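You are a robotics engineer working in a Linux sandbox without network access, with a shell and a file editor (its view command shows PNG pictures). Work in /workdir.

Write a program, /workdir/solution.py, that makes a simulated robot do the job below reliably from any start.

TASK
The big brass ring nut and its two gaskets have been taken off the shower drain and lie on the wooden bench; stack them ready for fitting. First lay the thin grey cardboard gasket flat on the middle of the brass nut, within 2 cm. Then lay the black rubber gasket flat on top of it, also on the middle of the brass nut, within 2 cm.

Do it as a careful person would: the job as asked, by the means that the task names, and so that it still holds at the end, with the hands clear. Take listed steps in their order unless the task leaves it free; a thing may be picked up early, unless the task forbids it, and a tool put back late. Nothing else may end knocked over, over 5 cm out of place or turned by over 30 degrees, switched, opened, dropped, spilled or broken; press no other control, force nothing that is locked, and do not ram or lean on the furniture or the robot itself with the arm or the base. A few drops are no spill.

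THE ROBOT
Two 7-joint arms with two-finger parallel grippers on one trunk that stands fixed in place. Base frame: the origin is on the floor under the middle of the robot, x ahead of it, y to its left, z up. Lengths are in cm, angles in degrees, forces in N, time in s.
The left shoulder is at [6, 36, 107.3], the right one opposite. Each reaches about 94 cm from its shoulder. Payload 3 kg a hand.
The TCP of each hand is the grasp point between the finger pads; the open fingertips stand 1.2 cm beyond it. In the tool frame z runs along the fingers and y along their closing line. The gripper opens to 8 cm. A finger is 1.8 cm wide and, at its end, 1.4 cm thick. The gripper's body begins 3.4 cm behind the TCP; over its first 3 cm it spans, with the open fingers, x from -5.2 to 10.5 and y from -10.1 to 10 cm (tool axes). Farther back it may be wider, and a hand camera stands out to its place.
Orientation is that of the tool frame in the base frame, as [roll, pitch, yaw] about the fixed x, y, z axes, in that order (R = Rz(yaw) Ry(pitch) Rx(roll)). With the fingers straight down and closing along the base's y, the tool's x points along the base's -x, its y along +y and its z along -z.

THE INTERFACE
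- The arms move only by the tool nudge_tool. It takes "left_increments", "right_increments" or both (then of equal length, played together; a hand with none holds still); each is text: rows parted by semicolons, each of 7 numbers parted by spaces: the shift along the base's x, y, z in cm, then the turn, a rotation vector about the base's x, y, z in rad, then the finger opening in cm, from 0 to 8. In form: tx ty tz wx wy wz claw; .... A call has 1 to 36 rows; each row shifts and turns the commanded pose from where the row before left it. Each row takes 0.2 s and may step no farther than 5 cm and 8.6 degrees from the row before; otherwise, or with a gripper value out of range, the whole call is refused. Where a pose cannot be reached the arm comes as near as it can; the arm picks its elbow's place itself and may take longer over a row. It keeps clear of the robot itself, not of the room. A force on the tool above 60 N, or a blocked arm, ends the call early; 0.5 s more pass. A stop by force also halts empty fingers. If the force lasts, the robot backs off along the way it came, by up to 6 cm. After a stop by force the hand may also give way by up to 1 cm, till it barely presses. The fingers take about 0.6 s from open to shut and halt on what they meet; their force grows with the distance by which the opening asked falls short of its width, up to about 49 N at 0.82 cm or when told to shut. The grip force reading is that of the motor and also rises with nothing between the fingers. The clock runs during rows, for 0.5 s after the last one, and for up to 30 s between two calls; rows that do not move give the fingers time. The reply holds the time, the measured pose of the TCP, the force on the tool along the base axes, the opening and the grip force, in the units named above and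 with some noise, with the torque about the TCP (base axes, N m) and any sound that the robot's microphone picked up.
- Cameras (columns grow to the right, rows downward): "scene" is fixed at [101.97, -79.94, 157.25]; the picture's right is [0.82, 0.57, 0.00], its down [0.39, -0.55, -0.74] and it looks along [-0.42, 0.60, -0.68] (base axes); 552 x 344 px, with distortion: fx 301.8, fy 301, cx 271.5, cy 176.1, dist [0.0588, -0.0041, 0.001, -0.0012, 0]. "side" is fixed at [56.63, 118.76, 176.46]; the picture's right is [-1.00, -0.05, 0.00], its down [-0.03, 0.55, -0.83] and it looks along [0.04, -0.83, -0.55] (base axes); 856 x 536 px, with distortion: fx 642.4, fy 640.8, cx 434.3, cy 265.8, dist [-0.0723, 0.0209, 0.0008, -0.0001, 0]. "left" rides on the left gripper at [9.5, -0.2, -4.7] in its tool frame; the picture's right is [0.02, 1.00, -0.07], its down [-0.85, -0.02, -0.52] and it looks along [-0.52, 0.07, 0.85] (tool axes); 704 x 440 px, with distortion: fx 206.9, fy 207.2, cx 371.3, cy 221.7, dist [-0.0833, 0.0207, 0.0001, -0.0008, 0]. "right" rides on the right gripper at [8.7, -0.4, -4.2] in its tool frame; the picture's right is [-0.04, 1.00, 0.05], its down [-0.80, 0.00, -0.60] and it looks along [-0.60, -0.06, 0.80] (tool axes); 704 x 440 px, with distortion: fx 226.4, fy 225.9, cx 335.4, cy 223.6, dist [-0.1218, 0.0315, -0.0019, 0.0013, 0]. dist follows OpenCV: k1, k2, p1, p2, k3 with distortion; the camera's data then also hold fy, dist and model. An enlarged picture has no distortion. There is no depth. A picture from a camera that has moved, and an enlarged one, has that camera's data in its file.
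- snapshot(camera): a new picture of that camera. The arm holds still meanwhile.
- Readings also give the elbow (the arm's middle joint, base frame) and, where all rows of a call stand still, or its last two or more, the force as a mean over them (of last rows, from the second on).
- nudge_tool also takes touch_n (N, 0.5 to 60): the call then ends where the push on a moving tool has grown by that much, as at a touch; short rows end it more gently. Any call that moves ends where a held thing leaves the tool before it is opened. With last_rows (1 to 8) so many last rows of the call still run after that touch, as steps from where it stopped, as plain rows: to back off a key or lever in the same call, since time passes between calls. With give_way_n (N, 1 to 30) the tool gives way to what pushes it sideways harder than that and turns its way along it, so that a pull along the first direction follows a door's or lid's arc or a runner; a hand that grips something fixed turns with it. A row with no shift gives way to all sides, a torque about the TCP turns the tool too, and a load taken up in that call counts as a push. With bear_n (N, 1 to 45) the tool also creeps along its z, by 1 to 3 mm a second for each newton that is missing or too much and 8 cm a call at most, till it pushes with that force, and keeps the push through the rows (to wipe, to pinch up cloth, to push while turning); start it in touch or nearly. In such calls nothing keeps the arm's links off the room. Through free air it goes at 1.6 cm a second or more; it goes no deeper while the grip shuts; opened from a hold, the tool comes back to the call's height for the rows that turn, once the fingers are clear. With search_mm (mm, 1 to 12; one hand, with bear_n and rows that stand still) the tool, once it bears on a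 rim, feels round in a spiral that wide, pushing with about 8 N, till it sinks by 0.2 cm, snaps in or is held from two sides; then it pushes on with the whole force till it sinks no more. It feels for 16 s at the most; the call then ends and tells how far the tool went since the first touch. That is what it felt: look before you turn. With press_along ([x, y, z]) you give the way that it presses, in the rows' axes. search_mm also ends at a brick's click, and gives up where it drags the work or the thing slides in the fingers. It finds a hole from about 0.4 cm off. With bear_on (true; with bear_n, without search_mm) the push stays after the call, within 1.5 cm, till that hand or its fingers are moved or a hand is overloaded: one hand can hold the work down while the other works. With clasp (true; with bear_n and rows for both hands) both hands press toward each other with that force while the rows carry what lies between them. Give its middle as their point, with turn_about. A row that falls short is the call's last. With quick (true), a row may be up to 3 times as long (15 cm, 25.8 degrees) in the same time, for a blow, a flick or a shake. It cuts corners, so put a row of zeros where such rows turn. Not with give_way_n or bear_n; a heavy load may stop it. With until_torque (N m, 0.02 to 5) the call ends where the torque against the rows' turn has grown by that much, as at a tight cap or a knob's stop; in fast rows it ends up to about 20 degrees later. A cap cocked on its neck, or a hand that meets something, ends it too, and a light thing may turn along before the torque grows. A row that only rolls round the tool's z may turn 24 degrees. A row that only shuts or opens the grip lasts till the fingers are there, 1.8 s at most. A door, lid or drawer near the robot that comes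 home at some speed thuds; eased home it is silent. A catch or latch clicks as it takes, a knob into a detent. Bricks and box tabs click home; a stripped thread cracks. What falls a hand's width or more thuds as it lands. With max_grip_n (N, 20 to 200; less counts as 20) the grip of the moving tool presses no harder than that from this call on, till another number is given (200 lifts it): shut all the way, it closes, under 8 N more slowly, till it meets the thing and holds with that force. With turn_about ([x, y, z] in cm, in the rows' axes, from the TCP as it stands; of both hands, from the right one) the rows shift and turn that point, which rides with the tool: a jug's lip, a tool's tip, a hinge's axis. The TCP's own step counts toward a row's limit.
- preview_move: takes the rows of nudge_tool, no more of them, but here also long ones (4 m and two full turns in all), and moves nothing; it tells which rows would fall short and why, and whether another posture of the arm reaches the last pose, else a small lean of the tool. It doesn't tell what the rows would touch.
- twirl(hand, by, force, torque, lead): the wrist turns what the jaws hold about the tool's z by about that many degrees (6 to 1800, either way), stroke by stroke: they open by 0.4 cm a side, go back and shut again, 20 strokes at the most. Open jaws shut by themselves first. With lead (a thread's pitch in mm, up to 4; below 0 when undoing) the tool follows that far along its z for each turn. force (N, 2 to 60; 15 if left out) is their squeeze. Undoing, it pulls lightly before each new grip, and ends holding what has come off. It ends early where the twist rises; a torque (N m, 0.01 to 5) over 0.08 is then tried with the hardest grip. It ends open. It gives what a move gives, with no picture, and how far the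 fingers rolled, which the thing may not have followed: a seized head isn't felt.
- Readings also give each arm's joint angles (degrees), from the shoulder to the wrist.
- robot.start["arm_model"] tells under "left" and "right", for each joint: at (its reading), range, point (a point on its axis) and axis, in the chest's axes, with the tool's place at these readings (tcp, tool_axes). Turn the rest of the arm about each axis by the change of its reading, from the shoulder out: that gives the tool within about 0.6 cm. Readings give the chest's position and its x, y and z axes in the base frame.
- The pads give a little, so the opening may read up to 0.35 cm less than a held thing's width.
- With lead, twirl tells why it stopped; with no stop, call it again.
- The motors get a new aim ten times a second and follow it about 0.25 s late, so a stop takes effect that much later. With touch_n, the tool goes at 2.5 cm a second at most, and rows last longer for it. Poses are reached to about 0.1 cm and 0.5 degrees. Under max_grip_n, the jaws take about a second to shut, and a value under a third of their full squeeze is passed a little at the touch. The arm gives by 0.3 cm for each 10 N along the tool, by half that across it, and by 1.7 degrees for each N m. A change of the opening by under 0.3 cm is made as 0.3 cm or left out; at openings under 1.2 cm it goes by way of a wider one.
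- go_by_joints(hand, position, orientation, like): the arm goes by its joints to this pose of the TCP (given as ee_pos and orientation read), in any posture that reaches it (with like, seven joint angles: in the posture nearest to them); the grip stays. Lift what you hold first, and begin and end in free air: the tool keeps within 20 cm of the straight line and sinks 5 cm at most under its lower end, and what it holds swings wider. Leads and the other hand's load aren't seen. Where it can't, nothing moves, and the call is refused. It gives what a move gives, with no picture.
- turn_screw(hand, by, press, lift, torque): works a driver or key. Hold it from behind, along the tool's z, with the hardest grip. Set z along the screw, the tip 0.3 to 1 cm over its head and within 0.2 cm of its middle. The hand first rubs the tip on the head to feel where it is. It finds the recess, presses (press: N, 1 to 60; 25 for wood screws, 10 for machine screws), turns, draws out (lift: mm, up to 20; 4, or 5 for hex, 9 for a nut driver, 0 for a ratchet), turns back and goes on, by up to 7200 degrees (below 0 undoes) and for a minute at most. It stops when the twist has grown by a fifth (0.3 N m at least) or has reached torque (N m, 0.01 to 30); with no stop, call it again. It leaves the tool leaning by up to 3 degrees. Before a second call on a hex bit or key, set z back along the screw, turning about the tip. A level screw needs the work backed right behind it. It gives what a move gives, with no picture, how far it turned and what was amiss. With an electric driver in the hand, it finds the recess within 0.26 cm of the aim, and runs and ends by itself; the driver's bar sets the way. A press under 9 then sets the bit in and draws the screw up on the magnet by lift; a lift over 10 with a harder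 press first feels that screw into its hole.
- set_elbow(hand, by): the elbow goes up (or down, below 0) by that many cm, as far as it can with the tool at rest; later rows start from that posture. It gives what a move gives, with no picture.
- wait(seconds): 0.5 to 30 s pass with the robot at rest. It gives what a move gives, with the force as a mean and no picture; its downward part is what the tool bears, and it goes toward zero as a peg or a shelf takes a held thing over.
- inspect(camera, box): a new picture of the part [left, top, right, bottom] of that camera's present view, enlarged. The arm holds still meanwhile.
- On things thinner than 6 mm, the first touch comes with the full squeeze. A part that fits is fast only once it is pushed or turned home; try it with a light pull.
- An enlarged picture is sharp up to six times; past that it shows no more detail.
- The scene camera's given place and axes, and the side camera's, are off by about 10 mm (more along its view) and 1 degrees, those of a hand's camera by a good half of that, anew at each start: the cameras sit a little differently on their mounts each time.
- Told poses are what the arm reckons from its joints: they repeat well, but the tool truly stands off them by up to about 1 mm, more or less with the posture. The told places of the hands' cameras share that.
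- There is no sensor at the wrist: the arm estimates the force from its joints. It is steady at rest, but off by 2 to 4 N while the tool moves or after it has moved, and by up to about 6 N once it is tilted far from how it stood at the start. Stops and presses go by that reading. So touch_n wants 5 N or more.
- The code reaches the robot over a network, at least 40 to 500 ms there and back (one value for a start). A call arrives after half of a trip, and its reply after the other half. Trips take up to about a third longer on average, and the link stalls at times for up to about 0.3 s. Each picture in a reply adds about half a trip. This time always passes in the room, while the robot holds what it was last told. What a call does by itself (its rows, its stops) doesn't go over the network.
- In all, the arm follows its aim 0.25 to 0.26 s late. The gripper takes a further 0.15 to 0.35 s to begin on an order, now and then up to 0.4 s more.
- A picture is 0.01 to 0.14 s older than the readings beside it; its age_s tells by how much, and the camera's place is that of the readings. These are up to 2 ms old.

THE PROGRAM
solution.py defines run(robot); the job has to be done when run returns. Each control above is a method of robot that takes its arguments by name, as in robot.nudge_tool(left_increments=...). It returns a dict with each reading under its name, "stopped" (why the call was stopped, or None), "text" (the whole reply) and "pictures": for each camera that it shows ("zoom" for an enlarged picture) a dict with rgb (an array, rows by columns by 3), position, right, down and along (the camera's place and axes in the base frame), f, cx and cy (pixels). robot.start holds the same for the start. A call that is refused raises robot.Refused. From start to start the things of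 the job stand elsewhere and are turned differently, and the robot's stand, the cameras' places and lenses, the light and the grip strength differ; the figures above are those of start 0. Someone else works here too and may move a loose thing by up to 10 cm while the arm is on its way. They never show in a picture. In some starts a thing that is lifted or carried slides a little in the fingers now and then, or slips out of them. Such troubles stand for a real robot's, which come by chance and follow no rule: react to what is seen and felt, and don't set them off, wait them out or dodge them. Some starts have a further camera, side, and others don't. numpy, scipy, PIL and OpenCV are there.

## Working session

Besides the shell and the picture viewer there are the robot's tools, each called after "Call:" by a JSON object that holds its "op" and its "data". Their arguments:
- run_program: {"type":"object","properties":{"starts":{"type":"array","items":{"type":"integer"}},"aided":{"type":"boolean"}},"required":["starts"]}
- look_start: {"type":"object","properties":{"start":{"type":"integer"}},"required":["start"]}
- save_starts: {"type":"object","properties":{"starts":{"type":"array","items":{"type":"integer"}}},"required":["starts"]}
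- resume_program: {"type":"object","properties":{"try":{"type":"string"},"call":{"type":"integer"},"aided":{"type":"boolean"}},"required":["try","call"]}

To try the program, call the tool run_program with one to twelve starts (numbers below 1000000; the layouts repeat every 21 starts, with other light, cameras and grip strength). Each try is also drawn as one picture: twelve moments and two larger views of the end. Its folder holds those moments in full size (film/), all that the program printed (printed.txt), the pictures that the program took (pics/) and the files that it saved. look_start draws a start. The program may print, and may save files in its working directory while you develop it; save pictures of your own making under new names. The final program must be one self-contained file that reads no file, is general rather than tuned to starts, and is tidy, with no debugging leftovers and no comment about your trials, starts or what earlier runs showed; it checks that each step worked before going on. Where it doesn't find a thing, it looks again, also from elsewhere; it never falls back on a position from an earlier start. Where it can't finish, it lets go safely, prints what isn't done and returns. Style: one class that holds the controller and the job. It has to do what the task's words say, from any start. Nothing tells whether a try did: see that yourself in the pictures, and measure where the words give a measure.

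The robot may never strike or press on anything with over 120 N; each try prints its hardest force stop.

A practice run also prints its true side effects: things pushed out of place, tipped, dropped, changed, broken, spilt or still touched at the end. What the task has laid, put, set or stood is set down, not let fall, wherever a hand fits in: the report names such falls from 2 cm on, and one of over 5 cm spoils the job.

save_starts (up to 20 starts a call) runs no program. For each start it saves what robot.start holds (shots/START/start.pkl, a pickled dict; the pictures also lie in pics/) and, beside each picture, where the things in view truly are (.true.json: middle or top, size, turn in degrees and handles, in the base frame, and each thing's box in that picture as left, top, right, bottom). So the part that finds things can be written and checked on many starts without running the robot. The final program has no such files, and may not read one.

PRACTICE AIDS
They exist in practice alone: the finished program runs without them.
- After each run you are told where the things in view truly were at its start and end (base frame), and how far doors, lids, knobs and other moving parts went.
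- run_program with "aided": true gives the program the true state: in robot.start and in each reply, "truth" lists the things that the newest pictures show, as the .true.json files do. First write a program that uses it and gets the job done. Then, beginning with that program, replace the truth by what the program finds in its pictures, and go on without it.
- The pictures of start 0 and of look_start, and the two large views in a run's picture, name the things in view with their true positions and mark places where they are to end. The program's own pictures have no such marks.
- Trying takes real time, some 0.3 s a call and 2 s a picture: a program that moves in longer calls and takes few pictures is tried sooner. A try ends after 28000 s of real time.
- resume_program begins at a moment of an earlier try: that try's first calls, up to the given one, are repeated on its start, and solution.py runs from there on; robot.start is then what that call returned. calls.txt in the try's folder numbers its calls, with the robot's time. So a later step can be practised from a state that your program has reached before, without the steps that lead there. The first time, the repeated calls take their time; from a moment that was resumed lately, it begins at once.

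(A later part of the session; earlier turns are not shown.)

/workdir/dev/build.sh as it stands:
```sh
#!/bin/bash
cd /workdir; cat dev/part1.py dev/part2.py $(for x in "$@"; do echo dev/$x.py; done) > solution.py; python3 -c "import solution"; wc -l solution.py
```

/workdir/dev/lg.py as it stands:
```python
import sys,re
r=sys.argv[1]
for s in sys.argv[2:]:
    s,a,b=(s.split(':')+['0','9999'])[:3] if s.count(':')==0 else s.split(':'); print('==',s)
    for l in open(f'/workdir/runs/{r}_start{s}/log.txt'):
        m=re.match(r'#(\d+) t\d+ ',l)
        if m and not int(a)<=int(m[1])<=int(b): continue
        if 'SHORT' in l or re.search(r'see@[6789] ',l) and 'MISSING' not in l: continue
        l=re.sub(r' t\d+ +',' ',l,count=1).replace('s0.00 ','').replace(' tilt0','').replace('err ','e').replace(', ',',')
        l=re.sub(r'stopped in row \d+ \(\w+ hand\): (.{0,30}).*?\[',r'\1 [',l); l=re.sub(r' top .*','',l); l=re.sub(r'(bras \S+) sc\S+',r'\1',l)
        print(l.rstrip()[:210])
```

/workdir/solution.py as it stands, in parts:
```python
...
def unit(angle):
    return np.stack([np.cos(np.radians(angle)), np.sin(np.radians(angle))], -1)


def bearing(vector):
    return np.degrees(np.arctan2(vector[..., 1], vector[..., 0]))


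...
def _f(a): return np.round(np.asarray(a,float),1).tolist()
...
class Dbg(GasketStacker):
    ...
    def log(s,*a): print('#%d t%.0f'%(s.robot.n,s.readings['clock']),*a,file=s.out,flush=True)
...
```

Call:
{"op": "run_program", "data": {"starts": [234,235,236,237,238,239,240,241,242,243,244,245]}}

```text
start 234: the program ran to its end; ended at 131 s after 63 calls; force stops 0; side effects: none; picture: runs/034_start234/film.png
truly, at the start (base frame, cm): cardboard gasket middle [68.7, 34.2, 80.3], turned 123.0 degrees; brass lock nut middle [76.8, 8.1, 80.9], turned 102.0 degrees; flat rubber gasket middle [61.0, 3.0, 80.4], turned -101.0 degrees; long pvc pipe middle [57.1, 20.4, 87.9], turned -30.0 degrees; measuring jug middle [58.4, 58.9, 87.4], turned 147.0 degrees
truly, at the end (base frame, cm): cardboard gasket middle [76.8, 8.4, 81.6], turned 168.0 degrees; brass lock nut middle [76.8, 8.1, 80.9], turned 102.0 degrees; flat rubber gasket middle [76.7, 8.5, 81.9], turned -101.0 degrees; measuring jug middle [58.4, 58.9, 87.4], turned 147.0 degrees
The cardboard gasket lies flat, 0.7 cm from the middle of the nut.
The rubber gasket lies flat, 0.6 cm from the middle of the nut.

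start 235: the program ran to its end; ended at 163 s after 78 calls; force stops 0; side effects: none; picture: runs/034_start235/film.png
truly, at the start (base frame, cm): cardboard gasket middle [37.0, 29.9, 84.9], turned -73.0 degrees; brass lock nut middle [38.2, 4.2, 85.5], turned 5.0 degrees; flat rubber gasket middle [60.2, -28.5, 85.0], turned 1.0 degrees; short pvc pipe middle [55.7, 15.4, 90.2], turned 155.0 degrees; long pvc pipe middle [50.1, -45.9, 92.9], turned -175.0 degrees; brass shower drain middle [88.8, 13.3, 97.6], turned -122.0 degrees; steel drain strainer middle [89.9, 13.3, 100.2], turned -122.0 degrees; lid middle [41.6, 56.4, 96.2], turned -45.0 degrees; washing soda tub middle [41.6, 56.4, 90.6], turned -45.0 degrees
truly, at the end (base frame, cm): cardboard gasket middle [38.2, 4.1, 86.3], turned -73.0 degrees; brass lock nut middle [38.2, 4.2, 85.5], turned 5.0 degrees; flat rubber gasket middle [38.2, 4.1, 86.5], turned -10.0 degrees; lid middle [41.6, 56.4, 96.2], turned -45.0 degrees; washing soda tub middle [41.6, 56.4, 90.6], turned -45.0 degrees; long pvc pipe middle [50.1, -45.9, 92.9], turned -175.0 degrees; flat screwdriver middle [74.1, 68.7, 86.4], turned -10.0 degrees
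The cardboard gasket lies flat, 0.2 cm from the middle of the nut.
The rubber gasket lies flat, 0.2 cm from the middle of the nut.

start 236: the program ran to its end; ended at 161 s after 75 calls; force stops 0; side effects: none; picture: runs/034_start236/film.png
truly, at the start (base frame, cm): cardboard gasket middle [61.1, 5.5, 78.4], turned -133.0 degrees; brass lock nut middle [75.2, -11.1, 79.0], turned -117.0 degrees; flat rubber gasket middle [57.8, -14.0, 78.5], turned 71.0 degrees; lid middle [62.2, -38.0, 88.9], turned -66.0 degrees; washing soda tub middle [62.2, -38.0, 83.7], turned -66.0 degrees
truly, at the end (base frame, cm): cardboard gasket middle [75.2, -10.9, 79.7], turned -164.0 degrees; brass lock nut middle [75.2, -11.1, 79.0], turned -117.0 degrees; flat rubber gasket middle [75.2, -11.0, 79.9], turned 71.0 degrees; lid middle [62.2, -38.0, 88.9], turned -66.0 degrees; washing soda tub middle [62.2, -38.0, 83.7], turned -66.0 degrees
The cardboard gasket lies flat, 0.4 cm from the middle of the nut.
The rubber gasket lies flat, 0.2 cm from the middle of the nut.

start 237: the program ran to its end; ended at 129 s after 65 calls; force stops 0; side effects: none; picture: runs/034_start237/film.png
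truly, at the start (base frame, cm): cardboard gasket middle [60.4, 20.2, 76.2], turned 157.0 degrees; brass lock nut middle [71.7, -13.4, 76.8], turned -105.0 degrees; flat rubber gasket middle [64.8, -39.5, 76.3], turned -44.0 degrees; medium pvc pipe middle [76.3, 4.3, 82.0], turned -107.0 degrees; long pvc pipe middle [78.0, -28.3, 83.5], turned -40.0 degrees
truly, at the end (base frame, cm): cardboard gasket middle [72.0, -13.5, 77.5], turned 157.0 degrees; brass lock nut middle [71.7, -13.4, 76.8], turned -105.0 degrees; flat rubber gasket middle [71.9, -13.1, 77.7], turned -44.0 degrees
The cardboard gasket lies flat, 0.4 cm from the middle of the nut.
The rubber gasket lies flat, 0.2 cm from the middle of the nut.

start 238: the program ran to its end; ended at 193 s after 91 calls; force stops 0; side effects: none; picture: runs/034_start238/film.png
truly, at the start (base frame, cm): cardboard gasket middle [79.3, 5.6, 75.6], turned -18.0 degrees; brass lock nut middle [74.7, -21.2, 76.1], turned -147.0 degrees; flat rubber gasket middle [77.0, -34.6, 75.7], turned 80.0 degrees
truly, at the end (base frame, cm): cardboard gasket middle [74.7, -21.1, 76.8], turned -16.0 degrees; brass lock nut middle [74.7, -21.2, 76.1], turned -147.0 degrees; flat rubber gasket middle [74.8, -20.9, 77.1], turned 80.0 degrees
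The cardboard gasket lies flat, 0.1 cm from the middle of the nut.
The rubber gasket lies flat, 0.3 cm from the middle of the nut.

start 239: the program ran to its end; ended at 144 s after 64 calls; force stops 0; side effects: none; picture: runs/034_start239/film.png
truly, at the start (base frame, cm): cardboard gasket middle [53.3, 32.1, 73.7], turned -162.0 degrees; brass lock nut middle [58.9, 12.6, 74.2], turned 47.0 degrees; flat rubber gasket middle [67.6, -3.4, 73.8], turned 162.0 degrees; lid middle [73.3, -23.3, 82.9], turned 51.0 degrees; washing soda tub middle [73.3, -23.3, 78.3], turned 51.0 degrees
truly, at the end (base frame, cm): cardboard gasket middle [58.9, 12.7, 74.9], turned -161.0 degrees; brass lock nut middle [58.9, 12.6, 74.2], turned 47.0 degrees; flat rubber gasket middle [58.9, 12.4, 75.1], turned 166.0 degrees
The cardboard gasket lies flat, 0.2 cm from the middle of the nut.
The rubber gasket lies flat, 0.2 cm from the middle of the nut.

start 240: the program ran to its end; ended at 215 s after 101 calls; force stops 0; side effects: none; picture: runs/034_start240/film.png
truly, at the start (base frame, cm): cardboard gasket middle [59.9, 69.7, 80.8], turned 19.0 degrees; brass lock nut middle [59.4, 12.7, 81.4], turned -128.0 degrees; flat rubber gasket middle [66.9, -11.5, 80.9], turned -18.0 degrees; long pvc pipe middle [63.7, 29.2, 88.5], turned -129.0 degrees
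truly, at the end (base frame, cm): cardboard gasket middle [59.4, 12.5, 82.1], turned 23.0 degrees; brass lock nut middle [59.4, 12.7, 81.4], turned -128.0 degrees; flat rubber gasket middle [59.7, 12.3, 82.4], turned -17.0 degrees
The cardboard gasket lies flat, 0.5 cm from the middle of the nut.
The rubber gasket lies flat, 0.4 cm from the middle of the nut.

start 241: the program ran to its end; ended at 132 s after 65 calls; force stops 0; side effects: none; picture: runs/034_start241/film.png
truly, at the start (base frame, cm): cardboard gasket middle [59.9, 8.5, 75.1], turned 139.0 degrees; brass lock nut middle [70.2, -14.4, 75.6], turned -128.0 degrees; flat rubber gasket middle [65.1, -33.2, 75.1], turned 152.0 degrees; long pvc pipe middle [59.9, -50.4, 82.1], turned -2.0 degrees; short pvc pipe middle [65.9, 24.9, 79.8], turned -133.0 degrees
truly, at the end (base frame, cm): cardboard gasket middle [70.5, -14.3, 76.3], turned 137.0 degrees; brass lock nut middle [70.2, -14.4, 75.6], turned -128.0 degrees; flat rubber gasket middle [70.4, -14.0, 76.5], turned 152.0 degrees; long pvc pipe middle [59.9, -50.4, 82.1], turned -2.0 degrees
The cardboard gasket lies flat, 0.4 cm from the middle of the nut.
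The rubber gasket lies flat, 0.4 cm from the middle of the nut.

start 242: the program ran to its end; ended at 163 s after 79 calls; force stops 0; side effects: none; picture: runs/034_start242/film.png
truly, at the start (base frame, cm): cardboard gasket middle [64.5, 30.0, 75.6], turned 146.0 degrees; brass lock nut middle [62.0, 1.4, 76.1], turned -169.0 degrees; flat rubber gasket middle [73.1, -44.6, 75.7], turned 137.0 degrees; medium pvc pipe middle [63.0, -19.4, 81.3], turned 31.0 degrees; long pvc pipe middle [74.0, -24.0, 82.7], turned 21.0 degrees
truly, at the end (base frame, cm): cardboard gasket middle [62.0, 1.5, 76.8], turned 151.0 degrees; brass lock nut middle [62.0, 1.4, 76.1], turned -169.0 degrees; flat rubber gasket middle [62.0, 1.5, 77.1], turned 105.0 degrees
The cardboard gasket lies flat, 0.3 cm from the middle of the nut.
The rubber gasket lies flat, 0.2 cm from the middle of the nut.

start 243: the program ran to its end; ended at 120 s after 63 calls; force stops 0; side effects: none; picture: runs/034_start243/film.png
truly, at the start (base frame, cm): cardboard gasket middle [67.7, 42.7, 75.7], turned -73.0 degrees; brass lock nut middle [67.2, 23.3, 76.3], turned -22.0 degrees; flat rubber gasket middle [68.9, 4.7, 75.8], turned 79.0 degrees; short pvc pipe middle [62.4, 60.3, 80.5], turned -135.0 degrees; steel drain strainer middle [106.2, 1.6, 89.5], turned -142.0 degrees; brass shower drain middle [106.1, 2.6, 87.2], turned -142.0 degrees
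truly, at the end (base frame, cm): cardboard gasket middle [67.3, 23.3, 77.0], turned -73.0 degrees; brass lock nut middle [67.2, 23.3, 76.3], turned -22.0 degrees; flat rubber gasket middle [67.3, 23.3, 77.2], turned 78.0 degrees; short pvc pipe middle [62.4, 60.3, 80.5], turned -135.0 degrees
The cardboard gasket lies flat, 0.3 cm from the middle of the nut.
The rubber gasket lies flat, 0.2 cm from the middle of the nut.

start 244: the program ran to its end; ended at 165 s after 80 calls; force stops 0; side effects: none; picture: runs/034_start244/film.png
truly, at the start (base frame, cm): cardboard gasket middle [73.4, 42.7, 72.7], turned 21.0 degrees; brass lock nut middle [68.1, 2.4, 73.2], turned 85.0 degrees; flat rubber gasket middle [74.5, -33.4, 72.8], turned 159.0 degrees; long pvc pipe middle [64.1, 28.0, 79.7], turned -86.0 degrees; lid middle [77.0, -14.8, 82.1], turned 92.0 degrees; washing soda tub middle [77.0, -14.8, 77.4], turned 92.0 degrees
truly, at the end (base frame, cm): cardboard gasket middle [68.2, 2.4, 73.9], turned -38.0 degrees; brass lock nut middle [68.1, 2.4, 73.2], turned 85.0 degrees; flat rubber gasket middle [67.9, 2.7, 74.2], turned 129.0 degrees
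The cardboard gasket lies flat, 0.4 cm from the middle of the nut.
The rubber gasket lies flat, 0.3 cm from the middle of the nut.

start 245: the program ran to its end; ended at 130 s after 64 calls; force stops 0; side effects: none; picture: runs/034_start245/film.png
truly, at the start (base frame, cm): cardboard gasket middle [74.1, 22.3, 82.0], turned 56.0 degrees; brass lock nut middle [66.3, 5.8, 82.6], turned 121.0 degrees; flat rubber gasket middle [75.1, -11.2, 82.1], turned -118.0 degrees; measuring jug middle [68.0, -36.6, 89.3], turned -52.0 degrees; short pvc pipe middle [81.0, 3.1, 87.2], turned -34.0 degrees
truly, at the end (base frame, cm): cardboard gasket middle [66.0, 5.8, 83.4], turned 56.0 degrees; brass lock nut middle [66.3, 5.8, 82.6], turned 121.0 degrees; flat rubber gasket middle [65.9, 6.0, 83.6], turned -118.0 degrees; measuring jug middle [68.0, -36.6, 89.3], turned -52.0 degrees
The cardboard gasket lies flat, 0.4 cm from the middle of the nut.
The rubber gasket lies flat, 0.4 cm from the middle of the nut.
```

```bash
cd /workdir; cp solution.py dev/solution_034.py; cat dev/offline.py; cat > dev/exp9.py <<'E'
_survey=Dbg.survey
def _s(s):
    _survey(s); k=int(s.radius*1e4)%4; a=s.strip[0]
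    s.nut_home=s.nut_home+7*[np.array([-a[1],a[0]]),np.array([a[1],-a[0]]),-a,unit(bearing(a)+135)][k]; s.log('HOME',_f(s.nut_home))
Dbg.survey=_s
E
dev/build.sh debug exp9
```

```text
import sys,time; sys.path.insert(0,'dev'); sys.path.insert(0,'.')
from common import survey,SURV
import solution as M; from solution import *; from prep import *
ims=[]
for s in (map(int,sys.argv[1:]) if sys.argv[1:] else SURV[:21]):
    S=survey(s); zt=S['T']['cardboard gasket']['foot_top_z'][0]
    class Rb: start=S['start']
    G=GasketStacker(Rb); V=[sight_rings(prep(v,M),zt,5.35*1.06**np.arange(-2,3)) for v in S['views']]
    G.bench,G.radius,G.places,off=adjust(*agree(V,zt+np.arange(-6,6,.5)))
    st=bench_edges(V[:2],G.bench,np.array([*G.places.values()]))
    G.map_bench([corrected(p,off[p['hand']]) for p in V]); out=[]
    xm=G.strip[1]+15; im=np.full((200,520,3),255,np.uint8); px=lambda p:(int(260-3*p[1]),int(100-3*(p[0]-xm)))
    a=G.strip[0]; al=np.array([-a[1],a[0]])
    for d in G.strip[1:]: cv2.line(im,px(a*d+al*90),px(a*d-al*90),(0,0,0))
    for t in G.things: cv2.circle(im,px(t[0]),int(3*t[1]),(0,0,255),-1)
    for k,p in G.places.items(): cv2.circle(im,px(p),int(3*G.radius),(0,160,255) if k==NUT else (90,90,90),2)
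    for k in (CARD,RUBBER):
        for _ in range(3):
            t0=time.time(); g,r=G.plan(k,False); out.append('%s %s%+d yaw %d..%d top %.0f edge %.1f'%(k[:4],g[0][0],g[1],r[0,3],r[-1,3],r[:,2].max(),(r[:,:2]@a).min()-G.strip[1]))
            col=(0,150,0) if g[0]=='left' else (255,0,0)
            for q in r: cv2.circle(im,px(q),1,col if q[2]<10 else (255,0,255),-1)
            for q in (r[0],r[len(r)//2],r[-1]):
                tcp=G.grip_point(q[:2],g[1],q[3])
                for x0,x1,h in OUTLINE: cv2.polylines(im,[np.array([px(tcp+x*unit(q[3]+180)+y*unit(q[3]+90)) for x,y in((x0,-h),(x1,-h),(x1,h),(x0,h))])],True,col)
            G.places[k]=r[-1,:2]
            if G.apart(k)<1: break
    cv2.putText(im,str(s),(2,15),0,0.5,(0,0,0)); ims.append(im)
    print(s,np.round([bearing(st[0])-bearing(a),st[1]-G.strip[1],st[2]-G.strip[2]],1),[np.round([*t[0],*t[1:]]).astype(int).tolist() for t in G.things],' | '.join(out),flush=True)
while len(ims)%3: ims.append(ims[0]*0)
cv2.imwrite('dev/m.png',np.vstack([np.hstack(ims[i:i+3]) for i in range(0,len(ims),3)]))
989 solution.py
```

Call:
{"op": "run_program", "data": {"starts": [222,216,213,217,227,210], "aided": true}}

```text
start 222: the program ran to its end; ended at 169 s after 75 calls; force stops 0; side effects: none; picture: runs/035_start222/film.png
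truly, at the start (base frame, cm): cardboard gasket middle [67.7, 42.7, 75.7], turned -73.0 degrees; brass lock nut middle [67.2, 23.3, 76.3], turned -22.0 degrees; flat rubber gasket middle [68.9, 4.7, 75.8], turned 79.0 degrees; short pvc pipe middle [62.4, 60.3, 80.5], turned -135.0 degrees
truly, at the end (base frame, cm): cardboard gasket middle [63.5, 23.3, 77.0], turned -67.0 degrees; brass lock nut middle [63.6, 23.3, 76.3], turned -22.0 degrees; flat rubber gasket middle [63.5, 23.4, 77.2], turned 79.0 degrees; short pvc pipe middle [62.4, 60.3, 80.5], turned -135.0 degrees
The cardboard gasket lies flat, 0.4 cm from the middle of the nut.
The rubber gasket lies flat, 0.2 cm from the middle of the nut.

start 216: the program ran to its end; ended at 162 s after 77 calls; force stops 0; side effects: none; picture: runs/035_start216/film.png
truly, at the start (base frame, cm): cardboard gasket middle [60.4, 20.2, 76.2], turned 157.0 degrees; brass lock nut middle [71.7, -13.4, 76.8], turned -105.0 degrees; flat rubber gasket middle [64.8, -39.5, 76.3], turned -44.0 degrees; long pvc pipe middle [78.1, -28.3, 83.5], turned -40.0 degrees; medium pvc pipe middle [76.4, 4.3, 82.0], turned -107.0 degrees
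truly, at the end (base frame, cm): cardboard gasket middle [72.0, -16.8, 77.5], turned 157.0 degrees; brass lock nut middle [72.0, -16.8, 76.8], turned -105.0 degrees; flat rubber gasket middle [72.1, -16.6, 77.7], turned -59.0 degrees
The cardboard gasket lies flat, 0.2 cm from the middle of the nut.
The rubber gasket lies flat, 0.1 cm from the middle of the nut.

start 213: the program ran to its end; ended at 158 s after 77 calls; force stops 0; side effects: none; picture: runs/035_start213/film.png
truly, at the start (base frame, cm): cardboard gasket middle [68.7, 34.2, 80.3], turned 123.0 degrees; brass lock nut middle [76.8, 8.1, 80.9], turned 102.0 degrees; flat rubber gasket middle [61.0, 3.0, 80.4], turned -101.0 degrees; long pvc pipe middle [57.1, 20.4, 87.9], turned -30.0 degrees; measuring jug middle [58.4, 58.9, 87.4], turned 147.0 degrees
truly, at the end (base frame, cm): cardboard gasket middle [77.0, 4.3, 81.6], turned 173.0 degrees; brass lock nut middle [77.0, 4.4, 80.9], turned 103.0 degrees; flat rubber gasket middle [76.6, 4.6, 81.9], turned -71.0 degrees; measuring jug middle [58.4, 58.9, 87.4], turned 147.0 degrees
The cardboard gasket lies flat, 0.4 cm from the middle of the nut.
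The rubber gasket lies flat, 0.0 cm from the middle of the nut.

start 217: the program ran to its end; ended at 226 s after 102 calls; force stops 0; side effects: none; picture: runs/035_start217/film.png
truly, at the start (base frame, cm): cardboard gasket middle [79.3, 5.6, 75.6], turned -18.0 degrees; brass lock nut middle [74.7, -21.2, 76.1], turned -147.0 degrees; flat rubber gasket middle [77.0, -34.6, 75.7], turned 80.0 degrees
truly, at the end (base frame, cm): cardboard gasket middle [74.3, -24.6, 76.8], turned -85.0 degrees; brass lock nut middle [74.2, -23.8, 76.1], turned -146.0 degrees; flat rubber gasket middle [74.3, -23.6, 77.1], turned 81.0 degrees
The cardboard gasket lies flat, 0.9 cm from the middle of the nut.
The rubber gasket lies flat, 0.3 cm from the middle of the nut.

start 227: the program ran to its end; ended at 179 s after 88 calls; force stops 0; side effects: none; picture: runs/035_start227/film.png
truly, at the start (base frame, cm): cardboard gasket middle [52.9, 46.1, 80.9], turned -70.0 degrees; brass lock nut middle [59.9, 15.5, 81.5], turned -131.0 degrees; flat rubber gasket middle [70.1, -0.2, 81.0], turned -54.0 degrees
truly, at the end (base frame, cm): cardboard gasket middle [56.3, 15.0, 82.3], turned -42.0 degrees; brass lock nut middle [56.5, 15.1, 81.5], turned -130.0 degrees; flat rubber gasket middle [56.2, 14.5, 82.5], turned -65.0 degrees
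The cardboard gasket lies flat, 0.3 cm from the middle of the nut.
The rubber gasket lies flat, 0.7 cm from the middle of the nut.

start 210: the program ran to its end; ended at 296 s after 127 calls; force stops 0; side effects: none; picture: runs/035_start210/film.png
truly, at the start (base frame, cm): cardboard gasket middle [71.2, 27.1, 84.3], turned 121.0 degrees; brass lock nut middle [77.6, -16.3, 84.9], turned 126.0 degrees; flat rubber gasket middle [73.7, -51.6, 84.4], turned -110.0 degrees; long pvc pipe middle [84.1, 9.5, 92.3], turned 83.0 degrees
truly, at the end (base frame, cm): cardboard gasket middle [77.5, -19.8, 85.7], turned 127.0 degrees; brass lock nut middle [77.5, -19.7, 84.9], turned 127.0 degrees; flat rubber gasket middle [77.5, -19.5, 86.0], turned -98.0 degrees
The cardboard gasket lies flat, 0.2 cm from the middle of the nut.
The rubber gasket lies flat, 0.3 cm from the middle of the nut.
```

```bash
cd /workdir; cp dev/solution_034.py solution.py; grep -h -A3 "HOME\|NUDGE" runs/035*/log.txt | grep "HOME\|NUDGE\|STOP\|see@1" | cut -c1-200
```

```text
#32 t62 HOME [77.4, -23.3]
#98 t224 NUDGE card 0.0
#110 t255   see@13 bras [77.4, -19.7] s0.00 sc0.33 [err 0.12 h0.6 tilt0] | card [77.4, -19.8] s0.01 sc0.84 [err 0.09 h1.4 tilt0]
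#32 t52 HOME [77.5, 1.0]
#46 t90 NUDGE card 0.2
#58 t115   see@13 bras [76.9, 4.4] s0.00 sc0.42 [err 0.09 h0.6 tilt0] | card [76.9, 4.4] s0.02 sc0.70 [err 0.13 h1.3 tilt0] | rubb MISSING [61.0, 3.0] s0.00 sc0.00 [err 0.04 h0.1 tilt0]
#32 t56 HOME [72.3, -20.2]
#48 t102 NUDGE card 0.1
#60 t128   see@13 bras [71.9, -16.7] s0.00 sc0.34 [err 0.17 h0.6 tilt0] | card [72.0, -16.6] s0.02 sc0.75 [err 0.20 h1.3 tilt0]
#32 t61 HOME [73.8, -28.3]
#73 t161 NUDGE card 0.1
#85 t189   see@13 bras [74.5, -25.0] s0.00 sc0.00 [err 0.18 h0.6 tilt0] | card [74.4, -25.0] s0.01 sc0.56 [err 0.10 h1.3 tilt0] | rubb [77.0, -34.8] s0.00 sc0.91 [err 0.04 h0.2 tilt0]
#32 t59 HOME [60.2, 23.1]
#46 t101 NUDGE card 0.3
#58 t129   see@13 bras [63.7, 23.4] s0.00 sc0.36 [err 0.16 h0.6 tilt0] | card [63.6, 23.4] s0.01 sc0.84 [err 0.16 h1.3 tilt0]
#32 t50 HOME [53.2, 14.9]
#58 t112 NUDGE card 0.2
#70 t141   see@13 bras [56.5, 15.1] s0.00 sc0.39 [err 0.05 h0.6 tilt0] | card [56.6, 15.1] s0.02 sc0.73 [err 0.05 h1.4 tilt0]
```

```bash
cd /workdir; python3 dev/offline.py 2 9 11 13 18 20 2>&1 | cut -c1-260
```

```text
2 [ 0.  -1.   0.5] [[68, -30, 3, 15, 0], [59, 28, 3, 12, 0], [62, 71, 6, 18, 4]] card l-1 yaw -30..-30 top 1 edge -0.0 | rubb l+0 yaw 0..0 top 1 edge 10.5
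9 [ 0.5 -0.5  0.5] [[64, 29, 3, 16, 0]] card l-1 yaw -30..-30 top 1 edge 2.7 | rubb r+0 yaw 120..120 top 2 edge 8.7
11 [-0.5 -1.   0. ] [[74, -24, 3, 15, 0], [63, -20, 3, 12, 0]] card l-1 yaw -30..-30 top 1 edge 9.6 | rubb r+0 yaw 15..-15 top 1 edge -0.9
13 [-1.  -2.5  0. ] [[77, -15, 6, 10, 0], [64, 28, 3, 15, 0]] card l+1 yaw 15..-15 top 0 edge 18.5 | card l-1 yaw 15..-15 top 1 edge 9.5 | rubb r+0 yaw 30..0 top 1 edge 3.5
18 [-1.  -1.   0.5] [[69, -53, 3, 13, 0], [63, 5, 3, 11, 0], [62, 47, 7, 18, 4]] card r-1 yaw -45..-15 top 1 edge 2.6 | rubb r+0 yaw 15..0 top 2 edge 14.6
20 [ 0.5 -1.5  0. ] [[78, 36, 7, 12, 0], [70, 10, 3, 17, 0], [81, 1, 3, 17, 0]] card r-1 yaw -30..-30 top 1 edge 2.7 | rubb r+0 yaw 0..0 top 2 edge 8.7
```

View /workdir/dev/m.png

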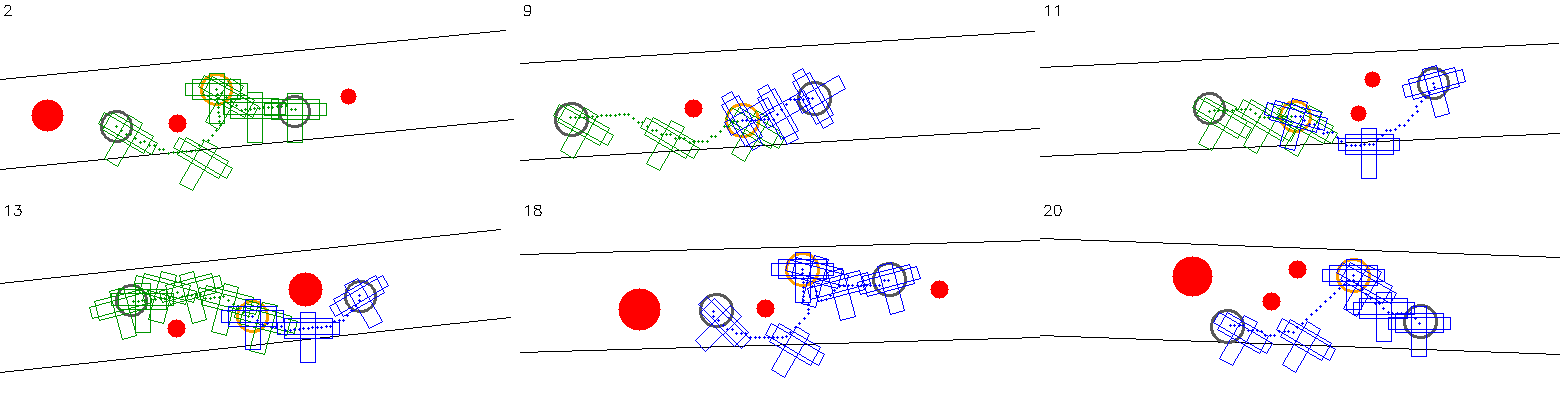

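```bash
cd /workdir; dev/build.sh debug
```

```text
984 solution.py
```

Call:
{"op": "run_program", "data": {"starts": [5000,5001,5002,5003,5004,5005,5006,5007,5008,5009,5010,5011]}}

```text
start 5000: the program ran to its end; ended at 304 s after 146 calls; force stops 0; side effects: none; picture: runs/036_start5000/film.png
truly, at the start (base frame, cm): cardboard gasket middle [58.2, 48.0, 74.0], turned 42.0 degrees; brass lock nut middle [70.3, 14.4, 74.5], turned 69.0 degrees; flat rubber gasket middle [63.2, -11.4, 74.0], turned -122.0 degrees; medium pvc pipe middle [58.9, 27.5, 79.6], turned 111.0 degrees; long pvc pipe middle [67.9, -29.5, 81.0], turned -36.0 degrees; brass shower drain middle [103.5, 9.7, 85.4], turned -109.0 degrees; steel drain strainer middle [104.5, 10.0, 87.6], turned -109.0 degrees
truly, at the end (base frame, cm): cardboard gasket middle [70.9, 11.1, 75.2], turned -24.0 degrees; brass lock nut middle [71.0, 11.1, 74.5], turned 69.0 degrees; flat rubber gasket middle [71.0, 10.8, 75.4], turned -119.0 degrees; measuring jug middle [61.8, 72.2, 80.7], turned 89.0 degrees
The cardboard gasket lies flat, 0.1 cm from the middle of the nut.
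The rubber gasket lies flat, 0.4 cm from the middle of the nut.

start 5001: the program ran to its end; ended at 134 s after 63 calls; force stops 0; side effects: none; picture: runs/036_start5001/film.png
truly, at the start (base frame, cm): cardboard gasket middle [68.7, 34.2, 80.3], turned 123.0 degrees; brass lock nut middle [76.8, 8.1, 80.9], turned 102.0 degrees; flat rubber gasket middle [61.0, 3.0, 80.4], turned -101.0 degrees; long pvc pipe middle [57.1, 20.4, 87.9], turned -30.0 degrees; measuring jug middle [58.4, 58.9, 87.4], turned 147.0 degrees
truly, at the end (base frame, cm): cardboard gasket middle [76.7, 8.3, 81.6], turned 166.0 degrees; brass lock nut middle [76.8, 8.1, 80.9], turned 102.0 degrees; flat rubber gasket middle [76.5, 8.4, 81.9], turned -100.0 degrees; measuring jug middle [58.4, 58.9, 87.4], turned 147.0 degrees
The cardboard gasket lies flat, 0.4 cm from the middle of the nut.
The rubber gasket lies flat, 0.5 cm from the middle of the nut.

start 5002: the program ran to its end; ended at 162 s after 78 calls; force stops 0; side effects: none; picture: runs/036_start5002/film.png
truly, at the start (base frame, cm): cardboard gasket middle [37.0, 29.9, 84.9], turned -73.0 degrees; brass lock nut middle [38.2, 4.2, 85.5], turned 5.0 degrees; flat rubber gasket middle [60.2, -28.5, 85.0], turned 1.0 degrees; long pvc pipe middle [55.8, 20.3, 92.9], turned 23.0 degrees; brass shower drain middle [88.8, 13.3, 97.8], turned -123.0 degrees; inner caulking nut middle [89.1, 13.3, 98.4], turned -123.0 degrees; steel drain strainer middle [90.0, 13.2, 100.3], turned -123.0 degrees; flat steel drain key middle [89.5, 13.2, 98.8], turned -123.0 degrees; lid middle [47.1, 55.7, 96.2], turned -30.0 degrees; washing soda tub middle [47.1, 55.7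, 90.6], turned -30.0 degrees; measuring jug middle [52.3, -56.8, 93.0], turned 165.0 degrees
truly, at the end (base frame, cm): cardboard gasket middle [38.0, 4.3, 86.3], turned -73.0 degrees; brass lock nut middle [38.2, 4.2, 85.5], turned 5.0 degrees; flat rubber gasket middle [37.9, 4.2, 86.5], turned -10.0 degrees; lid middle [47.1, 55.7, 96.2], turned -30.0 degrees; washing soda tub middle [47.1, 55.7, 90.6], turned -30.0 degrees; measuring jug middle [52.3, -56.8, 93.0], turned 165.0 degrees
The cardboard gasket lies flat, 0.1 cm from the middle of the nut.
The rubber gasket lies flat, 0.2 cm from the middle of the nut.

start 5003: the program ran to its end; ended at 185 s after 89 calls; force stops 0; side effects: none; picture: runs/036_start5003/film.png
truly, at the start (base frame, cm): cardboard gasket middle [61.2, 5.0, 75.2], turned -133.0 degrees; brass lock nut middle [74.8, -10.9, 75.8], turned -117.0 degrees; flat rubber gasket middle [58.1, -13.7, 75.3], turned 71.0 degrees; lid middle [62.8, -37.1, 84.8], turned -66.0 degrees; washing soda tub middle [62.8, -37.1, 80.0], turned -66.0 degrees
truly, at the end (base frame, cm): cardboard gasket middle [74.9, -10.7, 76.5], turned -144.0 degrees; brass lock nut middle [74.8, -10.9, 75.8], turned -117.0 degrees; flat rubber gasket middle [74.8, -11.0, 76.7], turned 71.0 degrees; lid middle [62.8, -37.1, 84.8], turned -66.0 degrees; washing soda tub middle [62.8, -37.1, 80.0], turned -66.0 degrees
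The cardboard gasket lies flat, 0.2 cm from the middle of the nut.
The rubber gasket lies flat, 0.0 cm from the middle of the nut.

start 5004: the program ran to its end; ended at 147 s after 64 calls; force stops 0; side effects: none; picture: runs/036_start5004/film.png
truly, at the start (base frame, cm): cardboard gasket middle [60.4, 20.2, 76.2], turned 157.0 degrees; brass lock nut middle [71.7, -13.4, 76.8], turned -105.0 degrees; flat rubber gasket middle [64.8, -39.5, 76.3], turned -44.0 degrees; medium pvc pipe middle [76.4, 4.3, 82.0], turned -107.0 degrees; long pvc pipe middle [78.1, -28.3, 83.5], turned -40.0 degrees
truly, at the end (base frame, cm): cardboard gasket middle [71.8, -13.3, 77.5], turned 157.0 degrees; brass lock nut middle [71.7, -13.4, 76.8], turned -105.0 degrees; flat rubber gasket middle [71.9, -13.0, 77.7], turned -44.0 degrees
The cardboard gasket lies flat, 0.1 cm from the middle of the nut.
The rubber gasket lies flat, 0.3 cm from the middle of the nut.

start 5005: the program ran to its end; ended at 237 s after 101 calls; force stops 0; side effects: none; picture: runs/036_start5005/film.png
truly, at the start (base frame, cm): cardboard gasket middle [79.3, 5.6, 75.6], turned -18.0 degrees; brass lock nut middle [74.7, -21.2, 76.1], turned -147.0 degrees; flat rubber gasket middle [77.0, -34.6, 75.7], turned 80.0 degrees
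truly, at the end (base frame, cm): cardboard gasket middle [74.6, -21.1, 76.8], turned -15.0 degrees; brass lock nut middle [74.7, -21.2, 76.1], turned -147.0 degrees; flat rubber gasket middle [74.8, -20.9, 77.1], turned 79.0 degrees
The cardboard gasket lies flat, 0.2 cm from the middle of the nut.
The rubber gasket lies flat, 0.4 cm from the middle of the nut.

start 5006: the program ran to its end; ended at 153 s after 77 calls; force stops 0; side effects: none; picture: runs/036_start5006/film.png
truly, at the start (base frame, cm): cardboard gasket middle [53.3, 32.1, 73.7], turned -162.0 degrees; brass lock nut middle [58.9, 12.6, 74.2], turned 47.0 degrees; flat rubber gasket middle [67.6, -3.4, 73.8], turned 162.0 degrees; lid middle [73.3, -23.3, 82.9], turned 51.0 degrees; washing soda tub middle [73.3, -23.3, 78.3], turned 51.0 degrees
truly, at the end (base frame, cm): cardboard gasket middle [58.9, 12.5, 74.9], turned -166.0 degrees; brass lock nut middle [58.9, 12.6, 74.2], turned 47.0 degrees; flat rubber gasket middle [58.8, 12.6, 75.1], turned 165.0 degrees
The cardboard gasket lies flat, 0.2 cm from the middle of the nut.
The rubber gasket lies flat, 0.1 cm from the middle of the nut.

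start 5007: the program ran to its end; ended at 291 s after 113 calls; force stops 0; side effects: none; picture: runs/036_start5007/film.png
truly, at the start (base frame, cm): cardboard gasket middle [59.9, 69.7, 80.8], turned 19.0 degrees; brass lock nut middle [59.4, 12.7, 81.4], turned -128.0 degrees; flat rubber gasket middle [66.9, -11.5, 80.9], turned -18.0 degrees; long pvc pipe middle [63.7, 29.1, 88.5], turned -129.0 degrees
truly, at the end (base frame, cm): cardboard gasket middle [59.2, 12.7, 82.1], turned 0.0 degrees; brass lock nut middle [59.4, 12.7, 81.4], turned -128.0 degrees; flat rubber gasket middle [59.6, 12.5, 82.4], turned -18.0 degrees
The cardboard gasket lies flat, 0.9 cm from the middle of the nut.
The rubber gasket lies flat, 0.4 cm from the middle of the nut.

start 5008: the program ran to its end; ended at 168 s after 77 calls; force stops 0; side effects: none; picture: runs/036_start5008/film.png
truly, at the start (base frame, cm): cardboard gasket middle [59.9, 8.5, 75.1], turned 139.0 degrees; brass lock nut middle [70.2, -14.4, 75.6], turned -128.0 degrees; flat rubber gasket middle [65.1, -33.2, 75.1], turned 152.0 degrees; short pvc pipe middle [65.9, 24.9, 79.8], turned -133.0 degrees; long pvc pipe middle [59.9, -50.4, 82.1], turned -2.0 degrees
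truly, at the end (base frame, cm): cardboard gasket middle [70.3, -14.5, 76.3], turned 139.0 degrees; brass lock nut middle [70.2, -14.4, 75.6], turned -128.0 degrees; flat rubber gasket middle [70.1, -14.3, 76.5], turned 152.0 degrees; long pvc pipe middle [59.9, -50.4, 82.1], turned -2.0 degrees
The cardboard gasket lies flat, 0.3 cm from the middle of the nut.
The rubber gasket lies flat, 0.0 cm from the middle of the nut.

start 5009: the program ran to its end; ended at 141 s after 65 calls; force stops 0; side effects: none; picture: runs/036_start5009/film.png
truly, at the start (base frame, cm): cardboard gasket middle [64.5, 30.0, 75.6], turned 146.0 degrees; brass lock nut middle [62.0, 1.4, 76.1], turned -169.0 degrees; flat rubber gasket middle [73.1, -44.6, 75.7], turned 137.0 degrees; medium pvc pipe middle [63.0, -19.4, 81.3], turned 31.0 degrees; long pvc pipe middle [74.1, -23.9, 82.7], turned 21.0 degrees
truly, at the end (base frame, cm): cardboard gasket middle [62.0, 1.3, 76.8], turned 146.0 degrees; brass lock nut middle [62.0, 1.4, 76.1], turned -169.0 degrees; flat rubber gasket middle [62.0, 1.5, 77.0], turned 105.0 degrees
The cardboard gasket lies flat, 0.2 cm from the middle of the nut.
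The rubber gasket lies flat, 0.0 cm from the middle of the nut.

start 5010: the program ran to its end; ended at 124 s after 63 calls; force stops 0; side effects: none; picture: runs/036_start5010/film.png
truly, at the start (base frame, cm): cardboard gasket middle [67.7, 42.7, 75.7], turned -73.0 degrees; brass lock nut middle [67.2, 23.3, 76.3], turned -22.0 degrees; flat rubber gasket middle [68.9, 4.7, 75.8], turned 79.0 degrees; short pvc pipe middle [62.4, 60.3, 80.5], turned -135.0 degrees
truly, at the end (base frame, cm): cardboard gasket middle [67.4, 23.3, 77.0], turned -73.0 degrees; brass lock nut middle [67.2, 23.3, 76.3], turned -22.0 degrees; flat rubber gasket middle [67.4, 23.3, 77.2], turned 78.0 degrees; short pvc pipe middle [62.4, 60.3, 80.5], turned -135.0 degrees
The cardboard gasket lies flat, 0.5 cm from the middle of the nut.
The rubber gasket lies flat, 0.1 cm from the middle of the nut.

start 5011: the program ran to its end; ended at 174 s after 77 calls; force stops 0; side effects: none; picture: runs/036_start5011/film.png
truly, at the start (base frame, cm): cardboard gasket middle [73.4, 42.7, 72.7], turned 21.0 degrees; brass lock nut middle [68.1, 2.4, 73.2], turned 85.0 degrees; flat rubber gasket middle [74.5, -33.4, 72.8], turned 159.0 degrees; lid middle [77.0, -14.8, 82.1], turned 92.0 degrees; long pvc pipe middle [64.1, 28.0, 79.7], turned -86.0 degrees; washing soda tub middle [77.0, -14.8, 77.4], turned 92.0 degrees
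truly, at the end (base frame, cm): cardboard gasket middle [68.4, 2.2, 73.9], turned -39.0 degrees; brass lock nut middle [68.1, 2.4, 73.2], turned 85.0 degrees; flat rubber gasket middle [68.1, 2.4, 74.2], turned 129.0 degrees
The cardboard gasket lies flat, 0.5 cm from the middle of the nut.
The rubber gasket lies flat, 0.1 cm from the middle of the nut.
```

```bash
cd /workdir; python3 dev/sum.py 036 | tr -d '\n' | sed 's/036_start/\n/g' | cut -c1-600
```

```text
5000   #32 cardleft1 e10.6 #41 LOST@1.6   #44 cardleft1 e10.6 #54 LOST@1.8   #57 cardleft1 e15.1 #67 LOST@1.9   #70 cardleft1 e19.6 #78 LOST@0.1 #79 t168   pinch MISS z 75.24 ask 0.60 w 0.71 g 0.2   #82 cardleft1 e19.4   #96 cardleft-1 e19.4   #102 cardleft-1 e18.7   #117 t240 NUDGE card 0.2   #129 rubbleft0 e9.2
5001   #32 cardleft1 e18.7   #46 rubbleft0 e6.5
5002   #32 cardright-1 e7.5   #47 rubbright1 e22.0   #61 rubbright0 e7.0
5003   #32 cardright1 e7.5 #40 LOST@-0.0 #41 t92   pinch MISS z 76.51 ask 0.60 w 0.68 g 0.0   #44 cardright1 e7.5 #54 LOST@2.1   #57 cardright1 e10.5   #72 rubbright0 e6.0
5004   #32 cardright-1 e6.6   #47 rubbright0 e6.7
5005   #32 cardleft-1 e17.6 #39 t89   pinch MISS z 76.73 ask 0.93 w 1.48 g 0.1 #41 SHORT[76.2, 8.8, 89.0, -134.9][76.4, 8.7, 89.7, -134.9]   #42 cardleft1 e17.6   #56 cardright-1 e17.3 #65 LOST@0.1 #66 t158   pinch MISS z 76.87 ask 0.60 w 0.72 g 2.3   #69 cardright1 e17.8   #84 rubbright0 e17.6
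5006   #32 cardleft-1 e5.5 #41 LOST@2.8   #44 cardleft-1 e8.3   #59 rubbright0 e8.4
5007   #32 cardleft1 e2.6 #40 LOST@1.5   #43 cardleft1 e2.6 #51 t136   pinch MISS z 81.91 ask 1.02 w 1.53 g 0.1   #54 cardleft-1 e2.6 #64 LOST@1.9   #67 cardleft1 e2.6 #76 LOST@1.2   #79 cardleft1 e2.6   #95 rubbright0 e8.3
5008   #32 cardright-1 e5.6 #42 LOST@2.7   #45 cardright-1 e8.6   #60 rubbright0 e11.5
5009   #32 cardleft-1 e9.6   #47 rubbright0 e0.4
5010   #32 cardleft-1 e14.7   #46 rubbleft0 e14.8
5011   #32 cardleft1 e18.7 #41 LOST@1.9   #44 cardleft-1 e9.7   #59 rubbright0 e3.7
```

```bash
cd /workdir; cd dev; python3 lg.py 036 5000:80:130 | cut -c1-200
```

```text
== 5000
#82 see@13 bras [70.3,14.5] | card [68.0,33.4] s0.01 sc0.84
#82 PLAN card  ('left',1) 6 [68.3,33.9,0.3,15.0] -> [70.4,28.1,1.2,-15.0]
#90 pinch ok z 75.10 ask 0.93 w 1.09 g 25.5
#92 set_down
#96 see@13 bras [70.3,14.5] | card [70.3,28.3] s0.01 sc0.96
#96 PLAN card  ('left',-1) 10 [70.4,28.1,1.2,15.0] -> [70.3,14.5,1.2,0.0]
#102 see@13 bras [72.1,4.9] | card [70.3,28.2] sc0.95
#102 PLAN card  ('left',-1) 16 [69.8,27.3,0.3,15.0] -> [72.1,4.9,1.2,-15.0]
#110 pinch ok z 75.09 ask 0.93 w 1.09 g 21.8
#113 see@3 bras [71.9,4.9] | card(held) [72.1,4.8] s0.01 sc0.00
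#113 set_down
#117 see@13 bras [72.0,4.9] | card [71.8,4.9] sc0.74 | rubb [63.1,-11.4] s0.01 sc0.96
#117 NUDGE card 0.2
#127 spread to 4.93 of 5.02 yaw 45
#129 see@13 bras [71.0,11.1] | card [70.8,11.0] s0.01 sc0.91
#129 PLAN rubb  ('left',0) 15 [62.7,-10.8,0.3,0.0] -> [71.0,11.1,1.4,0.0]
```

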